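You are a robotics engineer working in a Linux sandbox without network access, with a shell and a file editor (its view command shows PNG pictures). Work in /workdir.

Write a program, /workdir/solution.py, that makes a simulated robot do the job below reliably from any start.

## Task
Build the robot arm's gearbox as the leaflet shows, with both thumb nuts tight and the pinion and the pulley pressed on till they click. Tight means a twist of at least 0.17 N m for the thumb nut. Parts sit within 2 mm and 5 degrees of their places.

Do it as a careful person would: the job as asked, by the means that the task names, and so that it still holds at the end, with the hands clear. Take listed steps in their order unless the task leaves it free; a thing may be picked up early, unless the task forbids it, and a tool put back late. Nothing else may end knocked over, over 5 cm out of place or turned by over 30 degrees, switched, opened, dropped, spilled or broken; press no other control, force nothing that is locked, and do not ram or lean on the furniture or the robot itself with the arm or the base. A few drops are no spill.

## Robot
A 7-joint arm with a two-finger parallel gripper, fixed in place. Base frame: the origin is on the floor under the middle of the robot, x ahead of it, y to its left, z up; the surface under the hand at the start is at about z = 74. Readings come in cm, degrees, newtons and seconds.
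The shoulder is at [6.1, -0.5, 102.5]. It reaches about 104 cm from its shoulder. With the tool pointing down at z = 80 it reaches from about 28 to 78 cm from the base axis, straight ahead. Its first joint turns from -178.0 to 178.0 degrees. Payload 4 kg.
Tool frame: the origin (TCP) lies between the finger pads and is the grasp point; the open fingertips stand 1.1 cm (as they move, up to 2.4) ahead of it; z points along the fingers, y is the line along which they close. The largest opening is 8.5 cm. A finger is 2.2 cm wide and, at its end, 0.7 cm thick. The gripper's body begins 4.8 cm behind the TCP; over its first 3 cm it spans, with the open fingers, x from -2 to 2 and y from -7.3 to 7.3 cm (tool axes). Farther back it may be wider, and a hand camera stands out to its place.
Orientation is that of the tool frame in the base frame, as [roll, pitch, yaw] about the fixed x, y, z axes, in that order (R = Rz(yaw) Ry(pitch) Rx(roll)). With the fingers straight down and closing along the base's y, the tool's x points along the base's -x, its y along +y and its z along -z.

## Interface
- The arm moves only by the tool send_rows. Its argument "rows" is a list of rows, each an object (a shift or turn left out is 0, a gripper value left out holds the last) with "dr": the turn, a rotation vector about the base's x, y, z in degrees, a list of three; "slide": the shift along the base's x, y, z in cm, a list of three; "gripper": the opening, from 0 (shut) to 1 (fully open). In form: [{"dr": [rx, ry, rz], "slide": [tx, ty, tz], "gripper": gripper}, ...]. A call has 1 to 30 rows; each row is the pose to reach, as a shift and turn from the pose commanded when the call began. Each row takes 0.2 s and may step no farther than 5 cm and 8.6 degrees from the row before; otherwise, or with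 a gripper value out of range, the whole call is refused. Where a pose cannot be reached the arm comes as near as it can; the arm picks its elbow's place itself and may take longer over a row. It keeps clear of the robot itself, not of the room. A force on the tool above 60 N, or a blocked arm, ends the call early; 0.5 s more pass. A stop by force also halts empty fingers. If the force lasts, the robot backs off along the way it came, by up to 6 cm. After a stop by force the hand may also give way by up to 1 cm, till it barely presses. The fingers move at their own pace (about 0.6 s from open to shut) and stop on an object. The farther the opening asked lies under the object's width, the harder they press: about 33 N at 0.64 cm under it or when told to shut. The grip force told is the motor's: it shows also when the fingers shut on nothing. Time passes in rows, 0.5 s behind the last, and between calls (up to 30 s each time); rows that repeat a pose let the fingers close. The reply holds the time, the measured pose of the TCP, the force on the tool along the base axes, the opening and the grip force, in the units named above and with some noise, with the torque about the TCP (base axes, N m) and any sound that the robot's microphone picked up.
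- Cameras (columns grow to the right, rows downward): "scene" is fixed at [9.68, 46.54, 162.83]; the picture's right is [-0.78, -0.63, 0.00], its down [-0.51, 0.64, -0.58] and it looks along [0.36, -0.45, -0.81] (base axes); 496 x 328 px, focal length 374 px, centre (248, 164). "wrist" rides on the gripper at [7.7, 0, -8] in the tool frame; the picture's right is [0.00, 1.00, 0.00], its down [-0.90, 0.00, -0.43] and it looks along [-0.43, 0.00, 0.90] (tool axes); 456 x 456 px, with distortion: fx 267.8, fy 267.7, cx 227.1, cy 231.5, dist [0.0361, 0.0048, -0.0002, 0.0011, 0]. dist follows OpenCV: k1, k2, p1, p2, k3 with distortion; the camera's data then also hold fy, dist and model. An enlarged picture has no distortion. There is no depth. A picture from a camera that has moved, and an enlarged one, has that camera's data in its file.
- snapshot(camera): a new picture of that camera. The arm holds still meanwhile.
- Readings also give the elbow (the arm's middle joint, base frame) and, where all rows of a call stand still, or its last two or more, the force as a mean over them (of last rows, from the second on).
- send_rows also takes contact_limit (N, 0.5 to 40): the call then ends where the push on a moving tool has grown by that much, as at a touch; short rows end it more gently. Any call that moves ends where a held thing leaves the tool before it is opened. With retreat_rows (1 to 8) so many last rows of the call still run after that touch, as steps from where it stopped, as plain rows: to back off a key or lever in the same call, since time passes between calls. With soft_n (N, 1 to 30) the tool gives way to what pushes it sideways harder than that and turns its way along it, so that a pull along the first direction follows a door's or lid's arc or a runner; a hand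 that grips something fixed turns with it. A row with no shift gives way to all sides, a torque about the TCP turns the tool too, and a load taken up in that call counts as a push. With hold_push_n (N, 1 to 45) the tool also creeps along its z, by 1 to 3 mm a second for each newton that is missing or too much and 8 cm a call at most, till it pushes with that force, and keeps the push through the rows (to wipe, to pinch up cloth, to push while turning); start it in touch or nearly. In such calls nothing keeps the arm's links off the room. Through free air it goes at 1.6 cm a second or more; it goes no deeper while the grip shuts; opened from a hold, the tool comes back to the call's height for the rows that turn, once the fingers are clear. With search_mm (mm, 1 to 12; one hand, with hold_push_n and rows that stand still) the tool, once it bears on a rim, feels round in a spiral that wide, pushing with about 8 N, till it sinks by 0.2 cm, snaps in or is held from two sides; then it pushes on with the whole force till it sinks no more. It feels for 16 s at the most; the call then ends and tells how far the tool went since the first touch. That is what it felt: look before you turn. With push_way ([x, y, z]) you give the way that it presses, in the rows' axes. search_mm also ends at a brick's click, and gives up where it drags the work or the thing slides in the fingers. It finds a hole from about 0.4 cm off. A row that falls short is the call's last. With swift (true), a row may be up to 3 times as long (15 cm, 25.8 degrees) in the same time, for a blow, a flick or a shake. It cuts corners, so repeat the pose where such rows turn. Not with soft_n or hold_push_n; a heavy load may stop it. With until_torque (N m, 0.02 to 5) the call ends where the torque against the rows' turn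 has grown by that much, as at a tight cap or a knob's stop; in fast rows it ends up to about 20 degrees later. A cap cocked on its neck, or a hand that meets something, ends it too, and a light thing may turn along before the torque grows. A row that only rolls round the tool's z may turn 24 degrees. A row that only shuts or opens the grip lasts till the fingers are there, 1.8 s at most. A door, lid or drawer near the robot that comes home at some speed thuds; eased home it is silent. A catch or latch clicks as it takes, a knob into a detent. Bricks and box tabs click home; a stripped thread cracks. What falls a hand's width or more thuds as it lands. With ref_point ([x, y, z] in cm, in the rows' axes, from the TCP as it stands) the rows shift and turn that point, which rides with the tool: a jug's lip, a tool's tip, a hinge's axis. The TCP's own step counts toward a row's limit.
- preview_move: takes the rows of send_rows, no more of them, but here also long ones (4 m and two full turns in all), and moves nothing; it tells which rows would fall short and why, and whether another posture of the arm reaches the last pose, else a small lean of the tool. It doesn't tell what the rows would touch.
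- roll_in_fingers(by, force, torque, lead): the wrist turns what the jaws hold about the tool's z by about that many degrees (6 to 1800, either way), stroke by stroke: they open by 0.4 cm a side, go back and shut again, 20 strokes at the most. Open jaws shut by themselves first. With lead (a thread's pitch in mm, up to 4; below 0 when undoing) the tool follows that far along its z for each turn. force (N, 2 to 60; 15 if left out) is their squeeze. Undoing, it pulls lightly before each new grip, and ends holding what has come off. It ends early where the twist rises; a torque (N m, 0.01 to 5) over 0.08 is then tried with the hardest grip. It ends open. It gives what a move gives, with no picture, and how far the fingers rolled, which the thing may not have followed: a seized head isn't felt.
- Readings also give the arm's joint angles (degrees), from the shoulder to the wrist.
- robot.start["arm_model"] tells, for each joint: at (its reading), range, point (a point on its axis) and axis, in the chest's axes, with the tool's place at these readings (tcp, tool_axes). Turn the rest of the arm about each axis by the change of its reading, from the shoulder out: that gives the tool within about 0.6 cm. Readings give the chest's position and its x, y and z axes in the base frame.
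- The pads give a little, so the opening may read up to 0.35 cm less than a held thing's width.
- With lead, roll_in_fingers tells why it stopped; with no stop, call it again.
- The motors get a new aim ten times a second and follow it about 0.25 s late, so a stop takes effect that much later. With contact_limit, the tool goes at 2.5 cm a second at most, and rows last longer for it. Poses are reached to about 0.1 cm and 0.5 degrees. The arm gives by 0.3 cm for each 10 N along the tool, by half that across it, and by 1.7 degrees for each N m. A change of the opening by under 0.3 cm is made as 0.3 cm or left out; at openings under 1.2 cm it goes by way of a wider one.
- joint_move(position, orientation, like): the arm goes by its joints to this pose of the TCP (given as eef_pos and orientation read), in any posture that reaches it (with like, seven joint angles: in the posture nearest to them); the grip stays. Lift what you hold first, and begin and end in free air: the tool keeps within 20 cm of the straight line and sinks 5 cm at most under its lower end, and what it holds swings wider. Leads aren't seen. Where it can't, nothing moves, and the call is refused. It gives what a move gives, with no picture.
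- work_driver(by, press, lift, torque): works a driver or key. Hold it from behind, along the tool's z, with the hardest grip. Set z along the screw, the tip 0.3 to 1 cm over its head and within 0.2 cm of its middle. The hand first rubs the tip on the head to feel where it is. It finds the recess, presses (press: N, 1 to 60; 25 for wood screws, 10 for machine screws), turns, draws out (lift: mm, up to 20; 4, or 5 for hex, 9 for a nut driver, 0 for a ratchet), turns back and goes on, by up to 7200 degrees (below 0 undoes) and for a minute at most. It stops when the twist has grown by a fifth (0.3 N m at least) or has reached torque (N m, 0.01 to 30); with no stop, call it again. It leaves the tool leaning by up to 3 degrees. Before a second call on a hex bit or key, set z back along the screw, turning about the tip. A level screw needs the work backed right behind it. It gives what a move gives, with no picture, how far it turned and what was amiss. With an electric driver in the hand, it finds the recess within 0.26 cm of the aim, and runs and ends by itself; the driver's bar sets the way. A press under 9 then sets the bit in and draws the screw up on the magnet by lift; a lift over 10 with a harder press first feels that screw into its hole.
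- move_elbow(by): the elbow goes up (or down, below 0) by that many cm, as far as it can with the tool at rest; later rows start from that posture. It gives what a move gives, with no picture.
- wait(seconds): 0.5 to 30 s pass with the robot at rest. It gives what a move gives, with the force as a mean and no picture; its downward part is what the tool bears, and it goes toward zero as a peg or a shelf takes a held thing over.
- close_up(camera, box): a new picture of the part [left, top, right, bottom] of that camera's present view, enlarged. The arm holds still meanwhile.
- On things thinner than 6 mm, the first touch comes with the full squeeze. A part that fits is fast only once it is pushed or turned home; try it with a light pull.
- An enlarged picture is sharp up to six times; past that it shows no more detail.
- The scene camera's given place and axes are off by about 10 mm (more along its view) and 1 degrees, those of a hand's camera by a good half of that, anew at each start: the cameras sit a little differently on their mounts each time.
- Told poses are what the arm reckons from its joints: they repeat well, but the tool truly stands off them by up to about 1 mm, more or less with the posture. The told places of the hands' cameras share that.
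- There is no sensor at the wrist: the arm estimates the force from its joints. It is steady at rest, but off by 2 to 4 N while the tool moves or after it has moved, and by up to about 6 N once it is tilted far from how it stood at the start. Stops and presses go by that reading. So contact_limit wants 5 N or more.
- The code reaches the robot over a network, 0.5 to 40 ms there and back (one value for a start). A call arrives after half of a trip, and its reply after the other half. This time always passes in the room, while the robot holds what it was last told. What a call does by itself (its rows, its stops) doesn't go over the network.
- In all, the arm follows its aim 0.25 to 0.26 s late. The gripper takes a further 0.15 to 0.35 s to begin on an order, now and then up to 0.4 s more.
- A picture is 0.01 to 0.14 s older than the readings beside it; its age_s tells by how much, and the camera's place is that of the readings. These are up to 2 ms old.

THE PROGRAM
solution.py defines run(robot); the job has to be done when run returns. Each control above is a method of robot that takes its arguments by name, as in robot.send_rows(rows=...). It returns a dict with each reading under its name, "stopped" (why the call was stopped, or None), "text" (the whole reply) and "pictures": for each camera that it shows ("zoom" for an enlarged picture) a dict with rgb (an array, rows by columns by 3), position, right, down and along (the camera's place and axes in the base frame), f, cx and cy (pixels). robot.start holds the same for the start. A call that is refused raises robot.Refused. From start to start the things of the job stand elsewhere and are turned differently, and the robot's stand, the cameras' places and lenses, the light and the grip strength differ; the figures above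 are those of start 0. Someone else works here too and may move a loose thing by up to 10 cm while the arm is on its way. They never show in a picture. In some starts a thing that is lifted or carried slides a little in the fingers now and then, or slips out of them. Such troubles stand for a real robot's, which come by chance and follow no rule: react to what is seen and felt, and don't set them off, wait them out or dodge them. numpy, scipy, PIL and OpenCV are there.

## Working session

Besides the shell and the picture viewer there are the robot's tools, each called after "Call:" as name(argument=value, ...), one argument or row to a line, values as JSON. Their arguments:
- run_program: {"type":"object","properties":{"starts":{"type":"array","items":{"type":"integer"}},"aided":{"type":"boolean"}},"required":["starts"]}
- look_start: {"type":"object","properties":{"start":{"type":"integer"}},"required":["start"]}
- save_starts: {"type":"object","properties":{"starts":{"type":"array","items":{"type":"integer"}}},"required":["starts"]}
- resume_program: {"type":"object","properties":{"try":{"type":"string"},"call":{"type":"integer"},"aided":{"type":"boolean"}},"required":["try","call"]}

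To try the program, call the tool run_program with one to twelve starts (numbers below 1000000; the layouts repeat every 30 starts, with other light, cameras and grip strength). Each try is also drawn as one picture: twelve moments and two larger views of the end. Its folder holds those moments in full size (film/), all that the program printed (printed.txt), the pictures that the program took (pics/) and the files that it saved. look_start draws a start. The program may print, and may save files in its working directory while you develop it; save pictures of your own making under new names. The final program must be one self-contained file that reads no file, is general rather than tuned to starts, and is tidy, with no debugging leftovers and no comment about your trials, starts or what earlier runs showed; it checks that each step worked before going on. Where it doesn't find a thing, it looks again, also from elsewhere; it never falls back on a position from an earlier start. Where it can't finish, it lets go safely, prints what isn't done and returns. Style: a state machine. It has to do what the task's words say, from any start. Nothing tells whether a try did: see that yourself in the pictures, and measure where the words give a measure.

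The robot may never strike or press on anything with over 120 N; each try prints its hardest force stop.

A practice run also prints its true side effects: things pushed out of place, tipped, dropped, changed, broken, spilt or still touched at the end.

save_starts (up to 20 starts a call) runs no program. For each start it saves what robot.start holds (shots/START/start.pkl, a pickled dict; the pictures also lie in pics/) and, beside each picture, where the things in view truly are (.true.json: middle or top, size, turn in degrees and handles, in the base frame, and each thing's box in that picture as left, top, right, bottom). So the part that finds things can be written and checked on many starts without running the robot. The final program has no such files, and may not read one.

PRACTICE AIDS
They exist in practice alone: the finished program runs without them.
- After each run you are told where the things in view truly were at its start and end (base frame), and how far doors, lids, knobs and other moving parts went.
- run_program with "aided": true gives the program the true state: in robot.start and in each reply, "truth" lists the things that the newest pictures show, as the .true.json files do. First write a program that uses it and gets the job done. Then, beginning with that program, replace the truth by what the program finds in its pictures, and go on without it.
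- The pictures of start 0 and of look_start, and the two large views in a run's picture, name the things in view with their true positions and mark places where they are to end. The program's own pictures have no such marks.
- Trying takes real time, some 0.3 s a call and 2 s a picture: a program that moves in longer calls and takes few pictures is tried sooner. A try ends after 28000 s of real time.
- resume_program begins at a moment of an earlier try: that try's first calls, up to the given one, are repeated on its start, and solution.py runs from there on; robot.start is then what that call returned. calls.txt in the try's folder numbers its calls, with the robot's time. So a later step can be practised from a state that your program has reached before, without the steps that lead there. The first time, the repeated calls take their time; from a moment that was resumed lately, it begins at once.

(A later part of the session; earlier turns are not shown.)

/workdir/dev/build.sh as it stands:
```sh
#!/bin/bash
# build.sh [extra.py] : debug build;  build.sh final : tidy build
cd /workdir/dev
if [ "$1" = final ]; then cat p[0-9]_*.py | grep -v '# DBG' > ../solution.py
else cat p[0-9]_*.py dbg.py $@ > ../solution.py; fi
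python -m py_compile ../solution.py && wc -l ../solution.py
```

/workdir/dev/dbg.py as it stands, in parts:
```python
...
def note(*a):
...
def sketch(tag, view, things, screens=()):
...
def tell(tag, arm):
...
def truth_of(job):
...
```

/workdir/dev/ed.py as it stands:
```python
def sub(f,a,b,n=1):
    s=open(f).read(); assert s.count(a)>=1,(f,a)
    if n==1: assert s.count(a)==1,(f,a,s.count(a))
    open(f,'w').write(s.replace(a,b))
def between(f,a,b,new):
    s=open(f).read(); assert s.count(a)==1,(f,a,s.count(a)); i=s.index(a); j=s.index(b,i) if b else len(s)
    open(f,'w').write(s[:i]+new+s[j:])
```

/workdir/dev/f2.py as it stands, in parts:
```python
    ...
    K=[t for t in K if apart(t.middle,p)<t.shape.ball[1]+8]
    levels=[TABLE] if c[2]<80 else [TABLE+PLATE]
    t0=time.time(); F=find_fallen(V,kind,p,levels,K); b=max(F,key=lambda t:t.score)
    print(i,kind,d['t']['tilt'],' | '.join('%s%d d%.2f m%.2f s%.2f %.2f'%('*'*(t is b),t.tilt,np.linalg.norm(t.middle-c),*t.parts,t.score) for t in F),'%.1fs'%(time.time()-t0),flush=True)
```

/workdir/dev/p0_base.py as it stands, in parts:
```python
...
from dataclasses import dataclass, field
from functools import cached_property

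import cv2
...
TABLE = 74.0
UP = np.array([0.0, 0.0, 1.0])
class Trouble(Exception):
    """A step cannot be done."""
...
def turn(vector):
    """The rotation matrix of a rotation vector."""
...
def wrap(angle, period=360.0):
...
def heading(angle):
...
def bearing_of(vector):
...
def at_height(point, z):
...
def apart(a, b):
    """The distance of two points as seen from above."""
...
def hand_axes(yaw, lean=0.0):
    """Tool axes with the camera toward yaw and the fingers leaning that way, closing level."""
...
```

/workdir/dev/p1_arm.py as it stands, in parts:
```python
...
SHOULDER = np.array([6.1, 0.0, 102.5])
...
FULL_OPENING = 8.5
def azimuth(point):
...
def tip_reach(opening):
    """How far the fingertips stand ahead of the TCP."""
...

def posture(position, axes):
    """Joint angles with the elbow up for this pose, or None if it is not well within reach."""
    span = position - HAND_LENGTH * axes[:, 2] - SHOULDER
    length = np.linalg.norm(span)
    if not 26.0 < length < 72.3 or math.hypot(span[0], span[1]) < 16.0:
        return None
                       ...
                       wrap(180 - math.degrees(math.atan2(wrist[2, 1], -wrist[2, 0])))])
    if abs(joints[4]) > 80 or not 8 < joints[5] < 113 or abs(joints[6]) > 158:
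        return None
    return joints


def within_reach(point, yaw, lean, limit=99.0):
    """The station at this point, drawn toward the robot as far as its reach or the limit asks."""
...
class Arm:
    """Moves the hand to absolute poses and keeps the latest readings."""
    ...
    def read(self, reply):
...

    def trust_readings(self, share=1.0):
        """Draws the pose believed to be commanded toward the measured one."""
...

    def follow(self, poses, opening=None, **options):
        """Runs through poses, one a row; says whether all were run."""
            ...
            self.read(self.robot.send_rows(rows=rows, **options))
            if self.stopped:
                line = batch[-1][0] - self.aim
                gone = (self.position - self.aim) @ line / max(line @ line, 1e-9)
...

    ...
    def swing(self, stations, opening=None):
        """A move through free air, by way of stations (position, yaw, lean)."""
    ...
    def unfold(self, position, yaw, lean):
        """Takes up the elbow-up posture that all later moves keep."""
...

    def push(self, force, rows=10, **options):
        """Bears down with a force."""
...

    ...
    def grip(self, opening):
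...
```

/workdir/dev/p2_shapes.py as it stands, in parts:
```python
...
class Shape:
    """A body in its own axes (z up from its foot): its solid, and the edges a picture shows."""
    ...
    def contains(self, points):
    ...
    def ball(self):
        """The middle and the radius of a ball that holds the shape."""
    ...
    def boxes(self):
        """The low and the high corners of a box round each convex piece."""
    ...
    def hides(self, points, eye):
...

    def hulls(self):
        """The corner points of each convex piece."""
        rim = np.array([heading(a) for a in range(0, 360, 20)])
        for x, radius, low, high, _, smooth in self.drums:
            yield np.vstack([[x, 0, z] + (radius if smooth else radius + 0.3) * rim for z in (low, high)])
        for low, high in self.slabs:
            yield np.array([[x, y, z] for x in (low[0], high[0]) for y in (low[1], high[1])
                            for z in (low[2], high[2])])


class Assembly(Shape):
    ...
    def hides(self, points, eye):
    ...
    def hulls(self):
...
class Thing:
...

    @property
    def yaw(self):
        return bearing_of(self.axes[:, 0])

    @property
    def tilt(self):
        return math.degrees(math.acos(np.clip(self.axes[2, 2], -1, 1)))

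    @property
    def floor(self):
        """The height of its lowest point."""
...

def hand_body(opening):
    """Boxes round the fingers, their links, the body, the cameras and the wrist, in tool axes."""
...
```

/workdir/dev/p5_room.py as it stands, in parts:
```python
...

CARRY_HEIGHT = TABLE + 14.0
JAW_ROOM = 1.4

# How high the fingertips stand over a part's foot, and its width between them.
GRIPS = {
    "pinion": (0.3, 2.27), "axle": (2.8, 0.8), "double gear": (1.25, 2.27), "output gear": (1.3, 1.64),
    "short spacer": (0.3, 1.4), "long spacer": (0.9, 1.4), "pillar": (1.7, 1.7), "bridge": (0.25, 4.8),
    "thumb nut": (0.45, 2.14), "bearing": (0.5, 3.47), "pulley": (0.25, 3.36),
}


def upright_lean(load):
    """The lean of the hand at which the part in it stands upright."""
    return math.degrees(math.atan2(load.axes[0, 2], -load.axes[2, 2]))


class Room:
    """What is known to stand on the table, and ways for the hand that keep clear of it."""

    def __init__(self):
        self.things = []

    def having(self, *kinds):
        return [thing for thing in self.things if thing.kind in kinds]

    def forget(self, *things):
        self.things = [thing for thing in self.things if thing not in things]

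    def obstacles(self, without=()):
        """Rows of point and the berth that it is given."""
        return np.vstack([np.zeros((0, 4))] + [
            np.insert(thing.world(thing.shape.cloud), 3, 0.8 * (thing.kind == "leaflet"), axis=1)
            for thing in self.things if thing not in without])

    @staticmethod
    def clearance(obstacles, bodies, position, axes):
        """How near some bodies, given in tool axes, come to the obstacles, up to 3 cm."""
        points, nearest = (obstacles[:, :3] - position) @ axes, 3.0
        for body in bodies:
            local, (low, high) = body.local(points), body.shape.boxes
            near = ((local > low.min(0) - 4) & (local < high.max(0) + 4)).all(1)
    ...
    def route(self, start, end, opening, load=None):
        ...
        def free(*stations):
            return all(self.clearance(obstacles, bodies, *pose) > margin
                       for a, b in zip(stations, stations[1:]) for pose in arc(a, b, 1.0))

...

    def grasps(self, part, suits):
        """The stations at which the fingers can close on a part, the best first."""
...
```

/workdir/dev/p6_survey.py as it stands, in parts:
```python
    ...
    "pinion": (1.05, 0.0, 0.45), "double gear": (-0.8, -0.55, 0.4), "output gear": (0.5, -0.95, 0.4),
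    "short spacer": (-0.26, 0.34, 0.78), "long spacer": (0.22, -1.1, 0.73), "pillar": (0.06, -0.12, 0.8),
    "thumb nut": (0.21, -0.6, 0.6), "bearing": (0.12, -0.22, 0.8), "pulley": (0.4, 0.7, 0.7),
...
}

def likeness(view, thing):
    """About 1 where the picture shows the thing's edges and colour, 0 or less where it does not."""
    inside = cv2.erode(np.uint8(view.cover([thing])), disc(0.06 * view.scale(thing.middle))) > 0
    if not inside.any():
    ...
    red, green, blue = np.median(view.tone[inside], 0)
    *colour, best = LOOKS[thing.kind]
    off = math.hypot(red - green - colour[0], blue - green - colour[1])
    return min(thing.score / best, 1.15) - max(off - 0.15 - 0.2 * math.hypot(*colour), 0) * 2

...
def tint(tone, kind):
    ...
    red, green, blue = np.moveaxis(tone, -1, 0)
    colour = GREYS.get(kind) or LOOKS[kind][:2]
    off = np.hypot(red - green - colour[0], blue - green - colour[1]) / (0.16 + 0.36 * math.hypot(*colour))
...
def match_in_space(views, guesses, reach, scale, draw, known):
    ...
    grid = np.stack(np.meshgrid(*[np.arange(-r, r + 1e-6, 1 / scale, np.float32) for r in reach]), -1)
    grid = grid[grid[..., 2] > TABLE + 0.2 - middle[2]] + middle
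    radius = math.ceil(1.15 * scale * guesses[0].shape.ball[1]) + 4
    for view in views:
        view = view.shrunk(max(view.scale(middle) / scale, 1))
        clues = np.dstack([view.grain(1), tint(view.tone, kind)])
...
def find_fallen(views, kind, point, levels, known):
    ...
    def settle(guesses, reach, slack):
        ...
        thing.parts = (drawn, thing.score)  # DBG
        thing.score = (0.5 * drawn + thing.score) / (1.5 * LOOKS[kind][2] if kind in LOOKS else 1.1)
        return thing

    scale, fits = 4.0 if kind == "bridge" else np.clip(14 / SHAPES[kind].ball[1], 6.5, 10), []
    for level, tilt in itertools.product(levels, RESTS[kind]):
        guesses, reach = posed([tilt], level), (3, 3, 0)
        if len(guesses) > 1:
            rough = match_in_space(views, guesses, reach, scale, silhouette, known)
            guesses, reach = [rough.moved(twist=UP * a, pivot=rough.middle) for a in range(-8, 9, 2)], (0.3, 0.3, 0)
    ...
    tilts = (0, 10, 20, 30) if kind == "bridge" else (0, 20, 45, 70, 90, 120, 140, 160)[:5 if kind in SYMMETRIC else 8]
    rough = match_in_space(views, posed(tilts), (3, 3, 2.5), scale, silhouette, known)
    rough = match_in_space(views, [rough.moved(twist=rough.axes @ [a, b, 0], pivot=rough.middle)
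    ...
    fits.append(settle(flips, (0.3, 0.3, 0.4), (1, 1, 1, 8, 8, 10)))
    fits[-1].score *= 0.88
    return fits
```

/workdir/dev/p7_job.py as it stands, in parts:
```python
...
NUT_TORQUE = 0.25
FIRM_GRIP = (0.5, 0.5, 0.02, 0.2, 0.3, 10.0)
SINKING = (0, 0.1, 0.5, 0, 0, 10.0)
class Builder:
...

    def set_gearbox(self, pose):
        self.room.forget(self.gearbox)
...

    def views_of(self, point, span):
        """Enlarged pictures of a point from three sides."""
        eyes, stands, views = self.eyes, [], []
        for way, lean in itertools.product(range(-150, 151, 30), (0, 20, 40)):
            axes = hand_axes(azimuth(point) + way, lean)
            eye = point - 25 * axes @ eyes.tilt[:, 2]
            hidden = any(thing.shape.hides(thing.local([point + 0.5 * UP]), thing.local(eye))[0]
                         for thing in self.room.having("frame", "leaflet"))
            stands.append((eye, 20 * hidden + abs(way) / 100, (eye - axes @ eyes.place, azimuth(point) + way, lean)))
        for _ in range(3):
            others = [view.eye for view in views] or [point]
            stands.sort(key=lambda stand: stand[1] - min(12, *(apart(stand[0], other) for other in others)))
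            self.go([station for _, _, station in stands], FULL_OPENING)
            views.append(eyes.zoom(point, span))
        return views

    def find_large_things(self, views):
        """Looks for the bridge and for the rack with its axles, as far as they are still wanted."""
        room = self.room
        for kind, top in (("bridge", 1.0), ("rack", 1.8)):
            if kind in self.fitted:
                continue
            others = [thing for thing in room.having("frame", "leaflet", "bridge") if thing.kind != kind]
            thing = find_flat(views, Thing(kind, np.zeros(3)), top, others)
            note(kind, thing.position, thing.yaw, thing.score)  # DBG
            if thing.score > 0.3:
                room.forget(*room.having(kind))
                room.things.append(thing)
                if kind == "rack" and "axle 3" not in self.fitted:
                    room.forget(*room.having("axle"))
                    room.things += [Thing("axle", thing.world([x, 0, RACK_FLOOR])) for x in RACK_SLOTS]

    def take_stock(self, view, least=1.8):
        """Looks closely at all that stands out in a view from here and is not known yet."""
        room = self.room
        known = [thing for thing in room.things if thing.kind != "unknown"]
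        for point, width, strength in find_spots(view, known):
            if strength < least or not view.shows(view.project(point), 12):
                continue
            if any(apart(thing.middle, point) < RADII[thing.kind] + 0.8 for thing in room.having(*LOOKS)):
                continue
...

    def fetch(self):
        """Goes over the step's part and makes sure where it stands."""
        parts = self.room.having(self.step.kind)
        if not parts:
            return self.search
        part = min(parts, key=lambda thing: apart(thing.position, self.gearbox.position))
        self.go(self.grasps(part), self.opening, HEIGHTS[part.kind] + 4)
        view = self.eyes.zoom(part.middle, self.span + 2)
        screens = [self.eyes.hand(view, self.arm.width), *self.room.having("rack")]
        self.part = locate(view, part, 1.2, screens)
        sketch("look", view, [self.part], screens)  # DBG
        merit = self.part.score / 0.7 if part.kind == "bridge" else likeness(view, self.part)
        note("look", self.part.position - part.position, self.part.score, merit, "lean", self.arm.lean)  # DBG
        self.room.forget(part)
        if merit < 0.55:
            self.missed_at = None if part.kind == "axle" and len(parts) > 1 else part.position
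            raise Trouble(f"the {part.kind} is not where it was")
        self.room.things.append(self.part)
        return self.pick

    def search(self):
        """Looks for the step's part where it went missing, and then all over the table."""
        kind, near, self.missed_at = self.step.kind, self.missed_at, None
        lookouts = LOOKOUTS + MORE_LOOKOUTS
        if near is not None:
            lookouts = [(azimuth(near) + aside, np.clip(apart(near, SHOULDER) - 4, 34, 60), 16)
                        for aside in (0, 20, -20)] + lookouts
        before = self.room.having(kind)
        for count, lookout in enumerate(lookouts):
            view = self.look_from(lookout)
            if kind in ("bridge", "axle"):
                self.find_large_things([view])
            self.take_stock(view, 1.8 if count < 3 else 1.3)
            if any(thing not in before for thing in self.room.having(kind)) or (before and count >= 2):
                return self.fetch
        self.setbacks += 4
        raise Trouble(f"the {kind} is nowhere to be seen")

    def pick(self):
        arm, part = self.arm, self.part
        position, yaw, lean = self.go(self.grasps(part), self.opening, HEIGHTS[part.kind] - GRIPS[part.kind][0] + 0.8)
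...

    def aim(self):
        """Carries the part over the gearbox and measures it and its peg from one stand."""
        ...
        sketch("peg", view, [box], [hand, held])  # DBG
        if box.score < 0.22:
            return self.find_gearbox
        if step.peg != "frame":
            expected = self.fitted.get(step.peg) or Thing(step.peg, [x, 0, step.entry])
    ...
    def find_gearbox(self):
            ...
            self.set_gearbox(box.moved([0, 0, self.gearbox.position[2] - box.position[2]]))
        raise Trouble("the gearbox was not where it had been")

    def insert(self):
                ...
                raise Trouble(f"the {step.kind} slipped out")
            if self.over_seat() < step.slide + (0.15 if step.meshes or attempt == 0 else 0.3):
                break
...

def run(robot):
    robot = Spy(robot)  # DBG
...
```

```bash
cd /workdir/dev; python - <<'E'
exec(open('/workdir/dev/ed.py').read())
# ---- arm
sub('p1_arm.py','''def posture(position, axes):
    """Joint angles with the elbow up for this pose, or None if it is not well within reach."""''','''def posture(position, axes, leeway=0.0):
    """Joint angles with the elbow up for this pose, or None if it is not well within reach."""''')
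sub('p1_arm.py','if not 26.0 < length < 72.3 or math.hypot(span[0], span[1]) < 16.0:','if not 26 - leeway < length < 72.3 + leeway or math.hypot(span[0], span[1]) < 16 - leeway:')
sub('p1_arm.py','''    if abs(joints[4]) > 80 or not 8 < joints[5] < 113 or abs(joints[6]) > 158:
        return None
    return joints''','''    free = (abs(joints[4]) < 80 + 15 * leeway and 8 - 5 * leeway < joints[5] < 113 + 3 * leeway
            and abs(joints[6]) < 158 + 12 * leeway)
    return joints if free else None''')
sub('p1_arm.py','''            if self.stopped:
                line =''','''            if "out of reach" in self.reply["text"]:
                self.trust_readings()
                return False
            if self.stopped:
                line =''')
sub('p1_arm.py','''    def push(self''','''    def lift_elbow(self):
        """Brings back an elbow that has wandered aside."""
        if abs(self.joints[2]) > 30:
            note("ELBOW", self.joints)  # DBG
            self.read(self.robot.move_elbow(by=30))
            note("     ", self.joints, self.position - self.aim, self.stopped)  # DBG

    def push(self''')
sub('p1_arm.py','''    def trust_readings(''','''    @property
    def twisted(self):
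        """Whether the wrist has flipped out of the posture."""
        return abs(self.joints[4]) > 110 or self.joints[5] < -10

    def trust_readings(''')
# ---- shapes
sub('p2_shapes.py','''    @property
    def middle(self):''','''    @property
    def top(self):
        return max(points[:, 2].max() for points in self.hulls())

    @property
    def toppled(self):
        return self.tilt > (35 if self.kind == "bridge" else 8)

    @property
    def middle(self):''')
sub('p2_shapes.py','''    def hulls(self):
        return [self.world(points) for points in self.shape.hulls()]
''','''    def hulls(self):
        return [self.world(points) for points in self.shape.hulls()]

    def pieces(self):
        if isinstance(self.shape, Assembly):
            return [member.carried_by(self) for member in self.shape.members]
        return [self]
''')
# ---- room
between('p5_room.py','CARRY_HEIGHT = TABLE','class Room:','''CARRY_HEIGHT = TABLE + 14.0
JAW_ROOM, TIGHT_JAW_ROOM = 1.4, 0.6
LEANS = (-37, -30, -22, -15, -8, 0, 8, 16, 24, 32, 40, 47, 53)

# How high the fingertips stand over a standing part's foot, and its width between them.
GRIPS = {
    "pinion": (0.3, 2.27), "axle": (2.8, 0.8), "double gear": (1.25, 2.27), "output gear": (1.3, 1.64),
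    "short spacer": (0.3, 1.4), "long spacer": (0.9, 1.4), "pillar": (1.7, 1.7), "bridge": (0.25, 4.8),
    "thumb nut": (0.45, 2.14), "bearing": (0.5, 3.47), "pulley": (0.25, 3.36),
}
# The stretch of a toppled part that is gripped, its width there, and the tilt from which it drops onto its foot.
WAISTS = {
    "pinion": (0, 1.4, 2.25, 35), "axle": (1.5, 4.3, 0.8, 2), "double gear": (0, 1.0, 5.03, 55),
    "output gear": (0, 1.0, 5.03, 50), "short spacer": (0, 1.2, 1.4, 28), "long spacer": (0, 2.4, 1.4, 15),
    "pillar": (0.5, 3.2, 1.7, 12), "bridge": (0, 1.0, 4.8, 30), "thumb nut": (0.5, 1.4, 2.14, 20),
    "bearing": (0, 1.0, 3.47, 50), "pulley": (0, 1.4, 3.36, 42),
}


class Grasp(NamedTuple):
    cost: float
    station: tuple
    width: float
    opening: float


def upright_lean(load):
    """The lean of the hand at which the part in it stands upright."""
    return math.degrees(math.atan2(load.axes[0, 2], -load.axes[2, 2]))


def laying(kind, axis):
    """The lean at which to set down a part held with this axis, and a cost of over 2 if it will not stand.

    A part that cannot be brought upright in one go is laid on its side.
    """
    leans, basin = np.arange(LEANS[0], LEANS[-1] + 0.1, 0.5), WAISTS[kind][3]
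    cosines = axis[0] * np.sin(np.radians(leans)) - axis[2] * np.cos(np.radians(leans))
    tilts = np.degrees(np.arccos(np.clip(np.abs(cosines) if kind in SYMMETRIC else cosines, -1, 1)))
    costs = np.where(tilts <= basin, 0.6 * tilts / basin, 2 + np.abs(tilts - 90) / 90) + np.abs(leans) / 150
    return leans[costs.argmin()], costs.min()


def tips_over_floor(tips, points, lean):
    """How high the fingertips' lower corners stand over the lowest of the points, all in tool axes."""
    up = hand_axes(0, lean)[2]
    return tips @ up - 1.1 * abs(up[0]) - (points @ up).min()


def finger_place(part, marks, axes, leans):
    """Where fingertips cover the marks and keep off the table at the first lean and, if they can, at the last.

    Gives the place and the share of the marks that is covered.
    """
    middle, points = marks.mean(0), np.vstack(part.hulls()) @ axes
    shifts = np.mgrid[-2:2.01:0.05, 0:1, -0.5:1.5:0.05].reshape(3, -1).T
    depths = shifts[:, None] - (marks - middle) @ axes
    cover = np.clip(np.minimum(1.1 - np.abs(depths[..., 0]), depths[..., 2]) / 0.3, 0, 1).mean(1)
    first, last = (np.maximum(0.15 - tips_over_floor(middle @ axes + shifts, points, lean), 0) for lean in leans)
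    best = np.argmax(cover - 20 * first - 0.9 * last - 0.05 * np.linalg.norm(shifts, axis=1))
    return middle + axes @ shifts[best], cover[best]


def standing_holds(part):
    """Ways (cost, fingertips' place, yaw, lean, width) to hold a part that stands."""
    tips, width = GRIPS[part.kind]
    pitch = {"bridge": 180, "pinion": 36, "double gear": 36}.get(part.kind, 10)
    for lean, yaw in itertools.product((0, 8, 16, 22, 28, 34, 40, 46, -8, -16, -22),
                                       part.yaw + np.arange(0, 360, pitch)):
        side = math.copysign(1, lean)
        corner = part.world([0, 0, tips]) - side * heading(yaw) * max(1.1 - abs(lean) / 35, 0.45)
        yield abs(lean) / 50 + 0.5 * bool(lean), corner + hand_axes(yaw, lean)[:, 0] * side * 1.1, yaw, lean, width


def toppled_holds(part):
    """The same for a toppled part: across its axis to right it, or by its ends to lay it elsewhere."""
    low, high, width, _ = WAISTS[part.kind]
    axis, height = part.axes[:, 2], HEIGHTS[part.kind]
    marks = part.world(np.outer(np.linspace(low, high, 16), UP))
    holds = [(bearing_of(axis) + way, marks, width) for way in range(0, 360, 180 if part.tilt < 176 else 20)]
    if abs(part.tilt - 90) < 12 and "gear" not in part.kind:
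        marks = part.world([height / 2 * UP + 0.35 * width * heading(angle) for angle in range(0, 360, 30)])
        holds += [(bearing_of(axis) + way, marks, height) for way in (90, -90)]
    for (yaw, marks, width), lean in itertools.product(holds, LEANS):
        axes = hand_axes(yaw, lean)
        last_lean, cost = laying(part.kind, axis @ axes)
        tips, cover = finger_place(part, marks, axes, (lean, last_lean))
        if cover * (high - low) > 0.12:
            yield cost + abs(lean) / 150 - min(cover * (high - low), 0.5), tips, yaw, lean, width


''')
sub('p5_room.py','''            return all(self.clearance(obstacles, bodies, *pose) > margin
                       for a, b''','''            return all(posture(*pose, leeway=1) is not None and self.clearance(obstacles, bodies, *pose) > margin
                       for a, b''')
between('p5_room.py','    def grasps(self, part, suits):',None,'''    def grasps(self, part, suits=lambda yaw: True):
        """The ways in which the fingers can close on a part, the best first."""
        obstacles, found = self.obstacles([part]), []
        for cost, tips, yaw, lean, width in toppled_holds(part) if part.toppled else standing_holds(part):
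            axes = hand_axes(yaw, lean)
            position = tips - axes[:, 2] * tip_reach(width)
            if posture(position, axes) is None or posture(position + 3.5 * UP, axes) is None:
                continue
            cost += abs(wrap(yaw - azimuth(part.position))) / 300 + 1.5 * (not suits(yaw))
            for opening in (width + JAW_ROOM, width + TIGHT_JAW_ROOM):
                gap = min(self.clearance(obstacles, [hand_body(opening)], position + rise * UP, axes)
                          for rise in (0, 1.5, 3))
                if gap > 0.1:
                    found.append(Grasp(cost - min(gap, 0.8 if part.toppled else 1.5), (position, yaw, lean),
                                       width, opening))
                    break
                cost += 0.5
        return sorted(found, key=lambda grasp: grasp.cost)[:12]

    def free_stands(self, load, width, near):
        """Stations at which the held part is set down on a free place, the best first."""
        lean, cost = laying(load.kind, load.axes[:, 2])
        obstacles, points, found = self.obstacles(), np.vstack(load.hulls()), []
        height = max(0.15 - tips_over_floor(tip_reach(width) * UP, points, lean), 0)
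        length = load.axes[:, 0 if load.kind == "bridge" else 2]
        for around, out in itertools.product(range(-44, 61, 4), range(34, 66, 3)):
            place = at_height(SHOULDER + out * heading(around), TABLE + height)
            free = np.hypot(*(obstacles[:, :2] - place[:2]).T).min() - min(RADII[load.kind], 2.5)
            for way in (0, 40, -40, 90, -90, 120, -120) if place[0] > 35 and free > 1.5 else ():
                axes = hand_axes(around + way, lean)
                position = place - at_height(axes @ load.middle, (points @ axes[2]).min())
                if posture(position, axes) is None or posture(position + 6 * UP, axes) is None:
                    continue
                gaps = [self.clearance(obstacles, [body], position, axes) for body in (hand_body(width + JAW_ROOM), load)]
                awkward = 4 * abs(axes @ length @ heading(around)) + abs(out - 55) / 3 if cost > 2 or load.kind == "bridge" else 0
                if min(gaps) > 1.0:
                    found.append((apart(place, near) / 20 + abs(way) / 400 + awkward - gaps[1]
                                  - min(free, 9.0 if cost > 2 else 5.0), (position, around + way, lean)))
        return [station for _, station in sorted(found, key=lambda entry: entry[0])[:12]]

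''')
sub('p0_base.py','from functools import cached_property\n','from functools import cached_property, lru_cache\nfrom typing import NamedTuple\n')
sub('p2_shapes.py','def hand_body(opening):','@lru_cache(64)\ndef hand_body(opening):')
# ---- fallen
sub('p6_survey.py','''    grid = grid[grid[..., 2] > TABLE + 0.2 - middle[2]] + middle
''','''    grid = grid[grid[..., 2] > TABLE + 0.2 - middle[2]] + middle
    taken = np.any([thing.shape.contains(thing.local(grid - 0.25 * UP)) for thing in known], 0)
    grid = grid if np.all(taken) or not known else grid[~taken]
''')
sub('p6_survey.py','''        thing.score = (0.5 * drawn + thing.score) / (1.5 * LOOKS[kind][2] if kind in LOOKS else 1.1)
        return thing''','''        thing.score = (0.5 * drawn + thing.score) / (1.5 * LOOKS[kind][2] if kind in LOOKS else 1.1)
        if kind == "axle":
            thing.score *= 1.0 if thing.toppled else 1.4
        else:
            colour = np.mean(np.hstack([tint(view.tone, kind)[view.cover([thing])] for view in views] + [0]))
            thing.score -= 1.5 * max(0.45 - colour, 0)
            thing.parts += (colour,)  # DBG
        return thing''')
sub('p6_survey.py','''    fits[-1].score *= 0.88
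    return fits
''','''    fits[-1].score *= 0.88
    note("fallen", kind, point, [(round(t.tilt), round(t.floor - TABLE, 1), round(float(t.score), 2)) for t in fits])  # DBG
    best = max(fits, key=lambda thing: thing.score)
    if kind in SYMMETRIC and best.tilt > 90:
        best = best.moved(twist=180 * best.axes[:, 0], pivot=best.middle)
    return best


def tinted_spots(view, kind, known):
    """Places where the view shows a patch of the kind's colour and size that is not explained."""
    colour = tint(view.tone, kind)
    masks = [thing for thing in known if kind in GREYS or thing.kind in (kind, "leaflet", "frame")]
    odd = (colour - np.median(colour) > 0.3) & ~view.blind & ~view.cover(masks, 2)
    _, _, stats, pixels = cv2.connectedComponentsWithStats(cv2.morphologyEx(np.uint8(odd), cv2.MORPH_CLOSE, disc(1)))
    usual, spots = {"axle": 4.5, "bridge": 90.0}.get(kind, 3 * RADII[kind] ** 2), []
    for area, pixel in zip(stats[1:, 4], pixels[1:]):
        if view.rays(pixel)[2] < -0.55:
            point = view.meet(pixel, (TABLE + 1) * UP)
            misfit = abs(math.log(area / view.scale(point) ** 2 / usual))
            if misfit < 1.7 and 20 < apart(point, SHOULDER) < 92:
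                spots.append((misfit, point))
    return [point for _, point in sorted(spots, key=lambda spot: spot[0])[:3]]
''')
sub('p6_survey.py','''        guesses, reach = posed([tilt], level), (3, 3, 0)''','''        guesses, reach = posed([tilt], level), (wide, wide, 0)''')
sub('p6_survey.py','''    scale, fits = 4.0 if kind == "bridge" else np.clip(14 / SHAPES[kind].ball[1], 6.5, 10), []''','''    scale, wide = (4.0, 6) if kind == "bridge" else (np.clip(14 / SHAPES[kind].ball[1], 6.5, 10), 3)
    fits = []''')
sub('p6_survey.py','posed(tilts), (3, 3, 2.5), scale','posed(tilts), (wide, wide, 3), scale')
E
sed -i 's/F=find_fallen(V,kind,p,levels,K); b=max(F,key=lambda t:t.score)/b=find_fallen(V,kind,p,levels,K); F=[b]/; s/m%.2f s%.2f %.2f/%s %.2f/; s/\*t.parts,/np.round(t.parts,2),/; s/levels=\[TABLE\] if c\[2\]<80/levels=[TABLE]+[TABLE+1]*(i==7) if c[2]<80/' f2.py; python f2.py | grep -v ^fallen
```

```text
0 pinion 0 *0 d0.12 [0.74 0.4  0.59] 1.14 3.1s
1 axle 0 *0 d0.12 [0.5  0.26] 0.77 4.2s
2 axle 0 *0 d0.27 [0.37 0.41] 0.89 3.9sTraceback (most recent call last):
  File "/workdir/dev/f2.py", line 10, in <module>
    print(i,kind,d['t']['tilt'],' | '.join('%s%d d%.2f %s %.2f'%('*'*(t is b),t.tilt,np.linalg.norm(t.middle-c),np.round(t.parts,2),t.score) for t in F),'%.1fs'%(time.time()-t0),flush=True)
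                                ~~~~~~~~~~^^^^^^^^^^^^^^^^^^^^^^^^^^^^^^^^^^^^^^^^^^^^^^^^^^^^^^^^^^^^^^^^^^^^^^^^^^^^^^^^^^^^^^^^^^^^^^^^^^^^^^^^^^^^^^
  File "/workdir/dev/f2.py", line 10, in <genexpr>
    print(i,kind,d['t']['tilt'],' | '.join('%s%d d%.2f %s %.2f'%('*'*(t is b),t.tilt,np.linalg.norm(t.middle-c),np.round(t.parts,2),t.score) for t in F),'%.1fs'%(time.time()-t0),flush=True)
                                                                                                                         ^^^^^^^
AttributeError: 'Thing' object has no attribute 'parts'
```

```bash
cd /workdir/dev; sed -i "s/np.round(t.parts,2)/np.round(getattr(t,'parts',0),2)/" f2.py; python f2.py | grep -v ^fallen | paste - - | cut -c1-150
```

```text
0 pinion 0 *0 d0.12 [0.74 0.4  0.59] 1.14 2.6s	1 axle 0 *0 d0.12 [0.5  0.26] 0.77 3.6s
2 axle 0 *0 d0.27 [0.37 0.41] 0.89 3.4s	3 axle 90 *89 d0.12 0 0.99 3.2s
4 double gear 0 *0 d0.07 [0.59 0.36 0.7 ] 1.09 7.1s	5 short spacer 90 *89 d0.12 0 0.81 1.9s
6 long spacer 90 *89 d0.08 [0.85 0.69 0.53] 1.02 2.6s	7 double gear 0 *0 d0.06 [0.51 0.37 0.71] 1.05 13.0s
8 short spacer 0 *0 d0.08 [1.01 0.69 0.47] 1.02 1.4s	9 output gear 123 *122 d0.11 [0.49 0.31 0.45] 0.92 6.0s
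10 pillar 0 *0 d0.15 [0.94 0.6  0.58] 0.89 2.2s	11 pillar 0 *0 d0.14 [0.9  0.51 0.57] 0.80 2.0s
12 thumb nut 180 *179 d0.11 [0.85 0.44 0.9 ] 0.96 2.8s	13 bearing 0 *0 d0.10 [0.92 0.65 0.74] 0.93 1.9s
14 pinion 90 *89 d0.06 0 0.79 3.1s	15 axle 90 *89 d0.05 0 1.04 3.7s
16 axle 90 *89 d0.03 [0.59 0.59] 0.95 3.6s	17 axle 90 *89 d0.12 0 0.91 3.5s
18 long spacer 90 *89 d0.05 0 0.83 2.4s	19 short spacer 90 *89 d0.07 [0.7  0.65 0.39] 0.76 1.9s
20 pillar 90 *89 d0.10 0 0.92 1.9s	21 thumb nut 0 *0 d0.06 [0.93 0.46 0.84] 1.02 3.1s
22 pinion 180 *0 d0.06 [0.64 0.42 0.59] 1.09 2.8s	23 axle 90 *89 d0.08 0 0.97 3.7s
24 axle 0 *0 d0.12 [0.45 0.24] 0.70 3.7s	25 axle 90 *89 d0.05 [0.58 0.53] 0.88 3.8s
26 double gear 0 *0 d0.11 [0.56 0.36 0.76] 1.06 5.9s	27 short spacer 0 *0 d0.08 [1.02 0.77 0.42] 1.04 2.0s
28 long spacer 90 *89 d0.12 0 0.91 2.0s	29 double gear 0 *0 d0.10 [0.49 0.38 0.74] 1.04 7.3s
30 short spacer 0 *0 d0.09 [0.91 0.66 0.63] 0.95 2.3s	31 output gear 0 *0 d0.05 [0.74 0.36 0.76] 1.22 6.1s
32 pillar 90 *89 d0.12 [0.82 0.65 0.84] 0.88 1.8s	33 pillar 90 *89 d0.08 0 0.81 1.7s
34 bridge 21 *21 d0.11 [0.75 0.72 0.83] 0.88 8.8s	35 thumb nut 0 *0 d0.08 [0.97 0.51 0.91] 1.10 2.4s
36 bearing 2 *2 d0.08 [0.72 0.81 0.97] 0.98 2.2s	
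```

```bash
cd /workdir/dev; python - <<'E'
exec(open('/workdir/dev/ed.py').read())
sub('p6_survey.py','"short spacer": (-0.26, 0.34, 0.78)','"short spacer": (-0.32, 0.39, 0.78)')
sub('p6_survey.py','colour = GREYS.get(kind) or LOOKS[kind][:2]','colour = GREYS.get(kind) or 1.12 * np.array(LOOKS[kind][:2])')
sub('p6_survey.py','1.5 * max(0.45 - colour, 0)','1.6 * max(0.42 - colour, 0)')
sub('p6_survey.py','''    *colour, best = LOOKS[thing.kind]
    off = math.hypot(red - green - colour[0], blue - green - colour[1])
    return min(thing.score / best, 1.15) - max(''','''    colour = LOOKS[thing.kind][:2]
    off = math.hypot(red - green - colour[0], blue - green - colour[1])
    return edge_likeness(thing) - max(''')
sub('p6_survey.py','''def likeness(view, thing):
    """About 1 where the picture shows the thing's edges and colour, 0 or less where it does not."""
''','''def edge_likeness(thing):
    return min(thing.score / (LOOKS[thing.kind][2] if thing.kind in LOOKS else 0.7), 1.15)


def likeness(view, thing):
    """About 1 where the picture shows the thing's edges and colour, 0 or less where it does not."""
    if thing.kind in ("bridge", "bearing", "axle") and thing.position[2] > TABLE + 0.2 or thing.kind == "bridge":
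        return edge_likeness(thing)
''')
f='p7_job.py'
between(f,'FIRM_GRIP = (','    def set_gearbox(','''SETBACKS = 14
LEDGES = {"frame": (PLATE,), "bridge": (1.0,), "rack": (1.8, RACK_FLOOR)}
FIRM_GRIP = (0.5, 0.5, 0.02, 0.2, 0.3, 10.0)
SINKING = (0, 0.1, 0.5, 0, 0, 10.0)


class Builder:
    """The state machine. Each state is a method that does its work and gives the next state."""

    def __init__(self, robot):
        self.robot, self.arm, self.room = robot, Arm(robot), Room()
        self.eyes = Eyes(robot, self.arm)
        self.gearbox, self.fitted, self.doubts = None, {}, []
        self.part = None          # the step's part as it stands before it is picked
        self.load = None          # the part in the fingers, in tool axes
        self.goal = None          # where the arm is to bring it
        self.placed = None        # the part on the gearbox, till it is checked
        self.missed_at = None     # where the part was lost
        self.width, self.clicks, self.setbacks = 0.0, 0, 0
        self.fast = self.gearbox_sought = False

    def run(self):
        state = self.survey
        while state:
            note("--", state.__name__, self.step.name if self.step else "")  # DBG
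            try:
                state = state()
            except (Trouble, self.robot.Refused) as trouble:
                print(f"{self.step.name if self.step else 'end'}: {trouble}")
                note("TROUBLE", trouble, self.arm.stopped, truth_of(self))  # DBG
                self.setbacks += 1
                state = self.recover if self.setbacks <= SETBACKS + 3 else None
        undone = self.doubts + [step.name for step in STEPS if step.name not in self.fitted]
        print("Not done: " + ", ".join(undone) if undone else "The gearbox is built.")

    # ---- helpers

    @property
    def step(self):
        return STEPS[len(self.fitted)] if len(self.fitted) < len(STEPS) else None

    @property
    def span(self):
        return 2 * SHAPES[self.step.kind].ball[1] + 1

    def holding(self):
        return self.load is not None and abs(self.arm.width - self.width) < 0.3

    def fit_to_insert(self):
        """Whether the part sits in the fingers so that it can go in."""
        least, most = (-24, 48) if self.step.kind == "axle" else (-12, 12)
        return (least < upright_lean(self.load) < most and abs(self.load.axes[1, 2]) < 0.06
                and abs(self.width - GRIPS[self.step.kind][1]) < 0.3
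                and self.can_lay(0 if self.load.axes[0, 0] > 0 else 180))

    def held(self):
        return self.load.carried_by(Thing("fingers", self.arm.position, self.arm.axes, shape=Shape()))

    def reach(self, station, opening=None, height=0.0):
        """Goes to a station, or that high over it, if there is a way."""
        arm, (position, yaw, lean) = self.arm, station
        end = within_reach(position + height * UP, yaw, lean) if height else station
        route = self.room.route(arm.station, end, max(arm.width, opening or 0), self.load)
        if route:
            if not arm.swing(route, opening) or arm.twisted:
                raise Trouble("the hand was stopped on its way")
            arm.lift_elbow()
        return bool(route)

    def go(self, stations, opening=None, height=0.0):
        """Goes to the first of the stations that can be reached; gives it."""
        for station in stations:
            if self.reach(station, opening, height):
                return station
        raise Trouble("the hand has no way to its place")

    def approach(self, part, height):
        """Goes over the best grasp of a part that can be reached; gives it."""
        for grasp in self.grasps(part):
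            if self.reach(grasp.station, grasp.opening, height):
                return grasp
        self.room.forget(part, *self.room.having("unknown"))
        self.missed_at = part.middle
        raise Trouble(f"the fingers cannot get at the {part.kind}")

''')
between(f,'    def views_of(','    def find_large_things(','''    def views_of(self, point, span):
        """Enlarged pictures of a point from three sides."""
        eyes, stands, views = self.eyes, [], []
        for way, lean in itertools.product(range(-120, 121, 30), (0, 12, 24, 36)):
            axes = hand_axes(azimuth(point) + way, lean)
            eye = point - 25 * axes @ eyes.tilt[:, 2]
            hidden = any(thing.shape.hides(thing.local([point + 0.5 * UP]), thing.local(eye))[0]
                         for thing in self.room.having("frame", "leaflet"))
            stands.append((eye, 20 * hidden + abs(way) / 100 + lean / 6,
                           (eye - axes @ eyes.place, azimuth(point) + way, lean)))
        for _ in range(3):
            others = [view.eye for view in views] or [point]
            stands.sort(key=lambda stand: stand[1] - min(12, *(apart(stand[0], other) for other in others)))
            if any(self.reach(station, FULL_OPENING) for _, _, station in stands):
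                views.append(eyes.zoom(point, span))
        return views

    def examine(self, point, without):
        """The step's part, if it stands or lies anyhow near the point."""
        kind = self.step.kind
        known = [piece for thing in self.room.things if thing.kind != "unknown" and thing is not without
                 for piece in thing.pieces() if apart(piece.middle, point) < piece.shape.ball[1] + self.span + 4]
        levels = [TABLE] + [thing.position[2] + ledge for thing in known for ledge in LEDGES.get(thing.kind, ())
                            if (np.abs(thing.local(point)[:2]) < thing.shape.boxes[1].max(0)[:2] + 3).all()]
        views = self.views_of(point, self.span + 6)
        if len(views) < 2:
            return None
        part = find_fallen(views, kind, point, [level for level in levels if abs(level + 1 - point[2]) < 2.5], known)
        for view in views: sketch("exam", view, [part], known)  # DBG
        note("exam", part.middle, part.tilt, part.score, truth_of(self))  # DBG
        return part if part.score > 0.64 else None

    def suspects(self, near):
        """Looks round, first near a point, and gives each place worth examining with what seems to stand there."""
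        kind, room, lookouts = self.step.kind, self.room, LOOKOUTS + MORE_LOOKOUTS
        if near is not None:
            lookouts = [(azimuth(near) + aside, np.clip(apart(near, SHOULDER) - 4, 34, 60), 16)
                        for aside in (0, 20, -20)] + lookouts
        for count, lookout in enumerate(lookouts):
            before, view = room.having(kind), self.look_from(lookout)
            if kind in ("bridge", "axle"):
                self.find_large_things([view])
            self.take_stock(view, 1.8 if count < 3 else 1.3)
            yield from [(thing.middle, thing) for thing in room.having(kind) if thing not in before]
            known = [thing for thing in room.things if thing.kind != "unknown"]
            yield from [(point, None) for point in tinted_spots(view, kind, known)]
            if count == 2:
                tops = [piece.world([x, 0, LEDGES[piece.kind][0] + 1]) for thing in known for piece in thing.pieces()
                        for x in {"frame": (-7.5, -2.5, 2.5, 7.5), "bridge": (-7.5, -2.5, 2.5, 7.5),
                                  "rack": (-3, 3)}.get(piece.kind, ())]
                yield from [(point, None) for point in tops if near is None or apart(point, near) < 25]

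''')
sub(f,'''            if thing.score > 0.3:
                room.forget(*room.having(kind))''','''            if thing.score > 0.3 and not any(apart(thing.middle, old.middle) < 0.5 for old in room.having(kind)):
                room.forget(*room.having(kind))''')
between(f,'    def fetch(self):','    def aim(self):','''    def fetch(self):
        """Goes over the step's part and makes sure where it stands."""
        parts = self.room.having(self.step.kind)
        if not parts:
            return self.search
        self.part = part = min(parts, key=lambda thing: (not thing.toppled, apart(thing.middle, self.gearbox.position)))
        if part.toppled:
            return self.pick
        if part.kind == "bridge" and apart(part.position, SHOULDER) > 62 and not self.grasps(part):
            return self.rake
        self.approach(part, HEIGHTS[part.kind] + 4)
        view = self.eyes.zoom(part.middle, self.span + 2)
        screens = [self.eyes.hand(view, self.arm.width), *self.room.having("rack", "frame")]
        self.part = locate(view, part, 1.2, screens)
        sketch("look", view, [self.part], screens)  # DBG
        note("look", self.part.position - part.position, self.part.score, likeness(view, self.part), "lean", self.arm.lean)  # DBG
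        self.room.forget(part)
        if likeness(view, self.part) < 0.55:
            self.missed_at = None if part.kind == "axle" and len(parts) > 1 else part.position
            raise Trouble(f"the {part.kind} is not where it was")
        self.room.things.append(self.part)
        return self.pick

    def search(self):
        """Looks for the step's part where it went missing, and then all over the table."""
        room, near, self.missed_at, examined = self.room, self.missed_at, None, []
        for point, seeming in self.suspects(near):
            if not seeming and any(np.linalg.norm(point - other) < 2.0 for other in examined):
                continue
            examined.append(point)
            part = self.examine(point, seeming)
            if part:
                room.forget(seeming, *[thing for thing in room.having("unknown")
                                       if apart(thing.position, part.middle) < part.shape.ball[1] + 1.5])
                room.things.append(part)
            if part or seeming:
                return self.fetch
        self.setbacks += 4
        raise Trouble(f"the {self.step.kind} is nowhere to be seen")

    def rake(self):
        """Draws a bridge that lies too far off to be gripped nearer, with the fingers behind it."""
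        arm, part, opening, stations = self.arm, self.part, 6.0, []
        yaw = azimuth(part.position) + wrap(part.yaw + 90 - azimuth(part.position), 180)
        for lean in (16, 24, 32, 40):
            corner = part.position + 0.3 * UP + (3.1 + 0.7 * math.tan(math.radians(lean))) * heading(yaw)
            position, axes = corner - hand_axes(yaw, lean) @ [-1.1, 0, tip_reach(opening)], hand_axes(yaw, lean)
            if posture(position, axes) is not None and posture(position + 2 * UP, axes) is not None and \\
                    self.room.clearance(self.room.obstacles([part]), [hand_body(opening)], position, axes) > 0.2:
                stations.append((position, yaw, lean))
        position, yaw, lean = self.go(stations, opening, 2.0)
        if arm.line(position, hand_axes(yaw, lean), step=0.4, contact_limit=10):
            arm.line(position - 4.0 * heading(yaw), step=0.3, contact_limit=15)
        arm.rise(2.5)
        self.room.forget(part)
        self.missed_at, self.setbacks = part.position, self.setbacks + 1
        return self.search if self.setbacks <= SETBACKS else self.withdraw

    def pick(self):
        arm, part = self.arm, self.part
        grasp = self.approach(part, part.top - part.floor + 0.7 - (0 if part.toppled else GRIPS[part.kind][0]))
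        position, yaw, lean = grasp.station
        note("grasp", grasp, "laying", laying(part.kind, part.axes[:, 2] @ hand_axes(yaw, lean)), arm.joints)  # DBG
        self.room.forget(part)
        self.missed_at = part.middle
        if not arm.line(position, hand_axes(yaw, lean), step=0.4, contact_limit=10):
            raise Trouble(f"the fingers met something at the {part.kind}")
        arm.grip(0)
        if abs(arm.width - grasp.width) > (0.3 if part.toppled else 0.2):
            raise Trouble(f"the fingers missed the {part.kind}")
        view = self.eyes.zoom(part.middle, self.span + 1)
        hand = self.eyes.hand(view, arm.width)
        screens = [hand, *self.room.having("rack")]
        held = part.moved(-hand.axes[:, 1] * hand.local(part.middle)[1])
        held = refine([view], match(view, spins(held), 0.15, screens), FIRM_GRIP, hand_axes(yaw), screens)
        sketch("grip", view, [held], screens)  # DBG
        self.load, self.width, self.missed_at = held.relative_to(hand), arm.width, None
        note("grip", arm.width, self.load.position, held.score)  # DBG
        if not arm.rise(3.0 if part.floor < TABLE + 1 else max(CARRY_HEIGHT - part.floor, 3.0)):
            raise Trouble(f"the {part.kind} did not come up")
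        return self.set_down if part.toppled else self.aim

    def set_down(self):
        """Puts the held part down on a free place, upright if the hand can lean that far, for a better grip."""
        arm, room = self.arm, self.room
        position, yaw, lean = self.go(room.free_stands(self.load, self.width, arm.position), height=2.0)
        if self.held().tilt < 3 and abs(lean) < 30:
            self.see_load()
            position, yaw, lean = self.go(room.free_stands(self.load, self.width, self.held().position), height=2.0)
        arm.line(position + 0.6 * UP, hand_axes(yaw, lean), step=0.5, contact_limit=10)
        arm.line(position - 0.3 * UP, step=0.1, contact_limit=6)
        part = self.held()
        note("laid", part.middle, part.floor - TABLE, part.tilt, "lean", lean, arm.position - position, bool(arm.stopped), arm.joints)  # DBG
        self.let_go()
        if part.tilt < 3:
            room.things.append(Thing(part.kind, at_height(part.position, TABLE), turn(UP * part.yaw)))
        else:
            self.missed_at = part.middle
        self.setbacks += not part.tilt < 3 or self.part.toppled
        return self.withdraw if self.setbacks > SETBACKS else self.fetch if part.tilt < 3 else self.search

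    def let_go(self):
        """Opens the fingers and lifts them over the part."""
        arm = self.arm
        top = self.held().top if self.load else arm.position[2]
        arm.grip(self.width + JAW_ROOM)
        self.load = None
        arm.rise(max(top - arm.position[2] + tip_reach(arm.width), 0) + 1.5, 0.5)

''')
sub(f,'''        if box.score < 0.22:
            return self.find_gearbox
''','''        if box.score < 0.22 and not self.gearbox_sought:
            return self.find_gearbox
        self.gearbox_sought = False
''')
sub(f,'''        raise Trouble("the gearbox was not where it had been")''','''        self.gearbox_sought = True
        raise Trouble("the gearbox was not where it had been")''')
between(f,'''            if self.over_seat() < step.slide + (0.15 if''','def run(robot):','''            if self.over_seat() < (0.4 if step.pressed else step.slide + (0.15 if step.meshes or attempt == 0 else 0.3)):
                break
            if step.meshes and self.over_seat() < 1.6 and not step.pressed:
                arm.line(arm.aim + 0.2 * UP, turn(UP * (twist or 2)) @ arm.aim_axes)
            elif attempt < 2:
                arm.push(10, search_mm=3)
                tell("search", arm); note("   ", self.held().position - goal.position)  # DBG
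                if self.over_seat() < step.slide + 0.3:
                    break
        if self.over_seat() > (0.6 if step.pressed else step.slide + 0.3):
            self.see_load([self.gearbox])
        if self.over_seat() > (0.6 if step.pressed else step.slide + 0.3):
            raise Trouble(f"the {step.kind} does not go home")
        self.placed = Thing(step.kind, self.gearbox.world([step.x, 0, step.seat]), turn(UP * self.held().yaw))
        self.fast = False
        if step.kind == "thumb nut":
            arm.grip(self.width + JAW_ROOM)
            self.load = None
        else:
            self.let_go()
        return self.fasten

    def fasten(self):
        """Makes the placed part fast if it is to be, and notes it if that fails again and again."""
        step = self.step
        self.fast |= self.arm.clicks > self.clicks if step.pressed else step.kind != "thumb nut"
        if self.fast:
            return self.check
        if self.setbacks > 2 and self.part is None:
            self.doubts.append(f"making the {step.name} fast")
            return self.check
        self.part = None
        return self.press if step.pressed else self.tighten

    def press(self):
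        """Presses the part with the shut fingertips till it clicks."""
        arm, top = self.arm, self.goal.position + (HEIGHTS[self.step.kind] + tip_reach(0)) * UP
        if apart(arm.position, top) > 1.0:
            self.go([(top, self.work_yaw(), 0)], height=4.0)
        arm.line(top + 1.5 * UP, hand_axes(arm.yaw))
        arm.grip(0)
        arm.line(arm.aim - 2.0 * UP, step=0.15, contact_limit=6)
        for force in (25, 35, 45):
            if arm.clicks == self.clicks:
                arm.push(force, 14)
                tell("press", arm); note("   ", arm.position - top)  # DBG
        for _ in range(2):
            if arm.clicks == self.clicks:
                arm.follow([(arm.aim - 0.15 * UP, arm.aim_axes)] * 4)
                tell("press more", arm)  # DBG
        arm.rise(3.5, 0.5)
        if arm.clicks == self.clicks:
            raise Trouble(f"the {self.step.kind} does not click")
        return self.fasten

    def tighten(self):
        """Runs the nut down its thread till the twist is reached."""
        arm, (tips, width) = self.arm, GRIPS["thumb nut"]
        seated = self.goal.position + (tips + tip_reach(width)) * UP
        if np.linalg.norm(arm.position - seated) > 1.5:
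            self.go([(seated, self.work_yaw(), 0)], width + JAW_ROOM, 2.5)
            arm.line(seated + 0.3 * UP, step=0.3, contact_limit=10)
        for _ in range(6):
            arm.line(at_height(seated, max(arm.position[2], seated[2])), hand_axes(arm.yaw))
            arm.read(self.robot.roll_in_fingers(by=1800, force=15, torque=NUT_TORQUE, lead=1.0))
            arm.trust_readings()
            tell("roll", arm); note("   ", arm.position - seated)  # DBG
            self.fast = "torque" in (arm.stopped or "")
            if self.fast:
                break
        self.let_go()
        if not self.fast:
            raise Trouble("the thumb nut does not get tight")
        return self.fasten

    def see_placed(self, aside):
        """The placed part, fitted in a picture from one side, and the gearbox in that picture."""
        step, yaw = self.step, self.work_yaw()
        self.go([(at_height(self.placed.position, CARRY_HEIGHT + 2.5) + side * heading(yaw + 90), yaw, 0)
                 for side in (aside, -aside, 0)], FULL_OPENING)
        view = self.eyes.zoom(self.placed.middle, self.span + 3)
        hand = self.eyes.hand(view, self.arm.width)
        box = self.see_gearbox(view, [hand, self.placed])
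        placed, fits = Thing(step.kind, box.world([step.x, 0, step.seat]), self.placed.axes), []
        for heights in ([0.0], np.arange(0.25, 2, 0.125)):
            seen = match(view, [guess.moved(UP * z) for guess in spins(placed) for z in heights], 0.03, [hand, box])
            fits.append(refine([view], seen, (0.02, 0.02, 1, 1, 1, 10), screens=[hand, box],
                               prior=placed.moved(twist=UP * wrap(seen.yaw - placed.yaw))))
        note("fits", [(round(t.position[2] - placed.position[2], 2), round(t.score, 2)) for t in fits])  # DBG
        seen = fits[int(fits[1].score > 1.25 * fits[0].score)]
        seen = refine([view], phase_small_teeth(view, seen, [hand, box]), (0.01, 0.01, 0.01, 0, 0, 2), screens=[hand, box])
        sketch("check", view, [seen], [hand, box])  # DBG
        return seen, box

    def check(self):
        """Looks whether the part sits at home, from a second side if the first leaves doubt."""
        step = self.step
        for aside in (3.5, -3.5):
            seen, box = self.see_placed(aside)
            there, proud = edge_likeness(seen) > 0.55, seen.position[2] - box.position[2] - step.seat
            note("check", proud, seen.tilt, seen.score, edge_likeness(seen), truth_of(self))  # DBG
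            if there and proud < 0.35:
                self.fitted[step.name] = Thing(step.kind, [step.x, 0, step.seat], turn(UP * (seen.yaw - box.yaw)))
                self.set_gearbox(box)
                self.placed, self.setbacks = None, 0
                return self.fetch if self.step else self.withdraw
        self.placed = None
        if not there:
            self.missed_at = seen.position
            raise Trouble(f"the {step.kind} is not at its place")
        self.room.things.append(seen)
        raise Trouble(f"the {step.kind} stands proud")

    def recover(self):
        """Gets the hand into free air and takes the step up again."""
        arm = self.arm
        arm.trust_readings()
        if self.gearbox is None:
            return self.survey if self.setbacks <= 3 else None
        if self.load is not None and not self.holding():
            self.missed_at, self.load = arm.position, None
        if self.load is None and arm.reply["finger_force"] > 5:
            arm.grip(arm.width + JAW_ROOM)
        low = self.held().floor if self.load else arm.position[2] - tip_reach(arm.width)
        if low < CARRY_HEIGHT - 1:
            arm.rise(CARRY_HEIGHT - low if apart(arm.position, SHOULDER) < 64 else 3.0)
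        if arm.twisted:
            around = azimuth(arm.position)
            arm.line(at_height(SHOULDER + 46 * heading(around), TABLE + 38))
            arm.unfold(at_height(SHOULDER + 46 * heading(around), TABLE + 38), around, 10)
        if not self.step or self.setbacks > SETBACKS:
            return self.set_down if self.load else self.withdraw
        if self.load or self.placed:
            return self.aim if self.load else self.fasten
        return self.fetch if self.missed_at is None else self.search

    def withdraw(self):
        around = azimuth(self.arm.position)
        self.go([(at_height(SHOULDER + 40 * heading(around), TABLE + 34), around, 0)])


''')
E
grep -n "self.opening\|give_up" p7_job.py; ./build.sh; cat t4.py | head -40
```

```text
2080 ../solution.py
from tl import *
import time
def sheet(pos,yaw,tilt): return Thing('leaflet',pos,turn([0,0,yaw])@turn([-tilt,0,0]))
rng=np.random.default_rng(1); bad=0
for n in range(60):
    room=Room(); L=sheet([rng.uniform(75,86),rng.uniform(-10,10),74],-90+rng.uniform(-10,10),30)
    while 1:
        p=np.array([rng.uniform(60,90),rng.uniform(-40,50),74]); q=L.local(p)
        if apart(p,SHOULDER)<91 and (abs(q[0])>26 or q[1]<-3.5): break
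    kind=['double gear','pinion','pillar','short spacer'][n%4]
    part=Thing(kind,p,turn([0,0,rng.uniform(0,360)]))
    room.things=[L,Thing('frame',[45.3,8.4,74],turn([0,0,-165.7])),part]
    t=time.time(); G=room.grasps(part,lambda y:True); t1=time.time()-t
    st=(np.array([40.7,7.2,90.5]),14,0); r=None
    for k,(pos,y,l) in enumerate(G):
        e=within_reach(pos+(HEIGHTS[kind]+4)*UP,y,l)
        r=room.route(st,e,3.7)
        if r: break
    if not r or k or time.time()-t>2: print(n,kind,p.round(1),q.round(1),len(G),r and (k,len(r),l),'%.1f %.1f'%(t1,time.time()-t))
ld=Thing('bridge',[-1,0,2.8],hand_axes(0,34).T); t=time.time(); print(room.free_stands(ld,p)[:2],time.time()-t)
```

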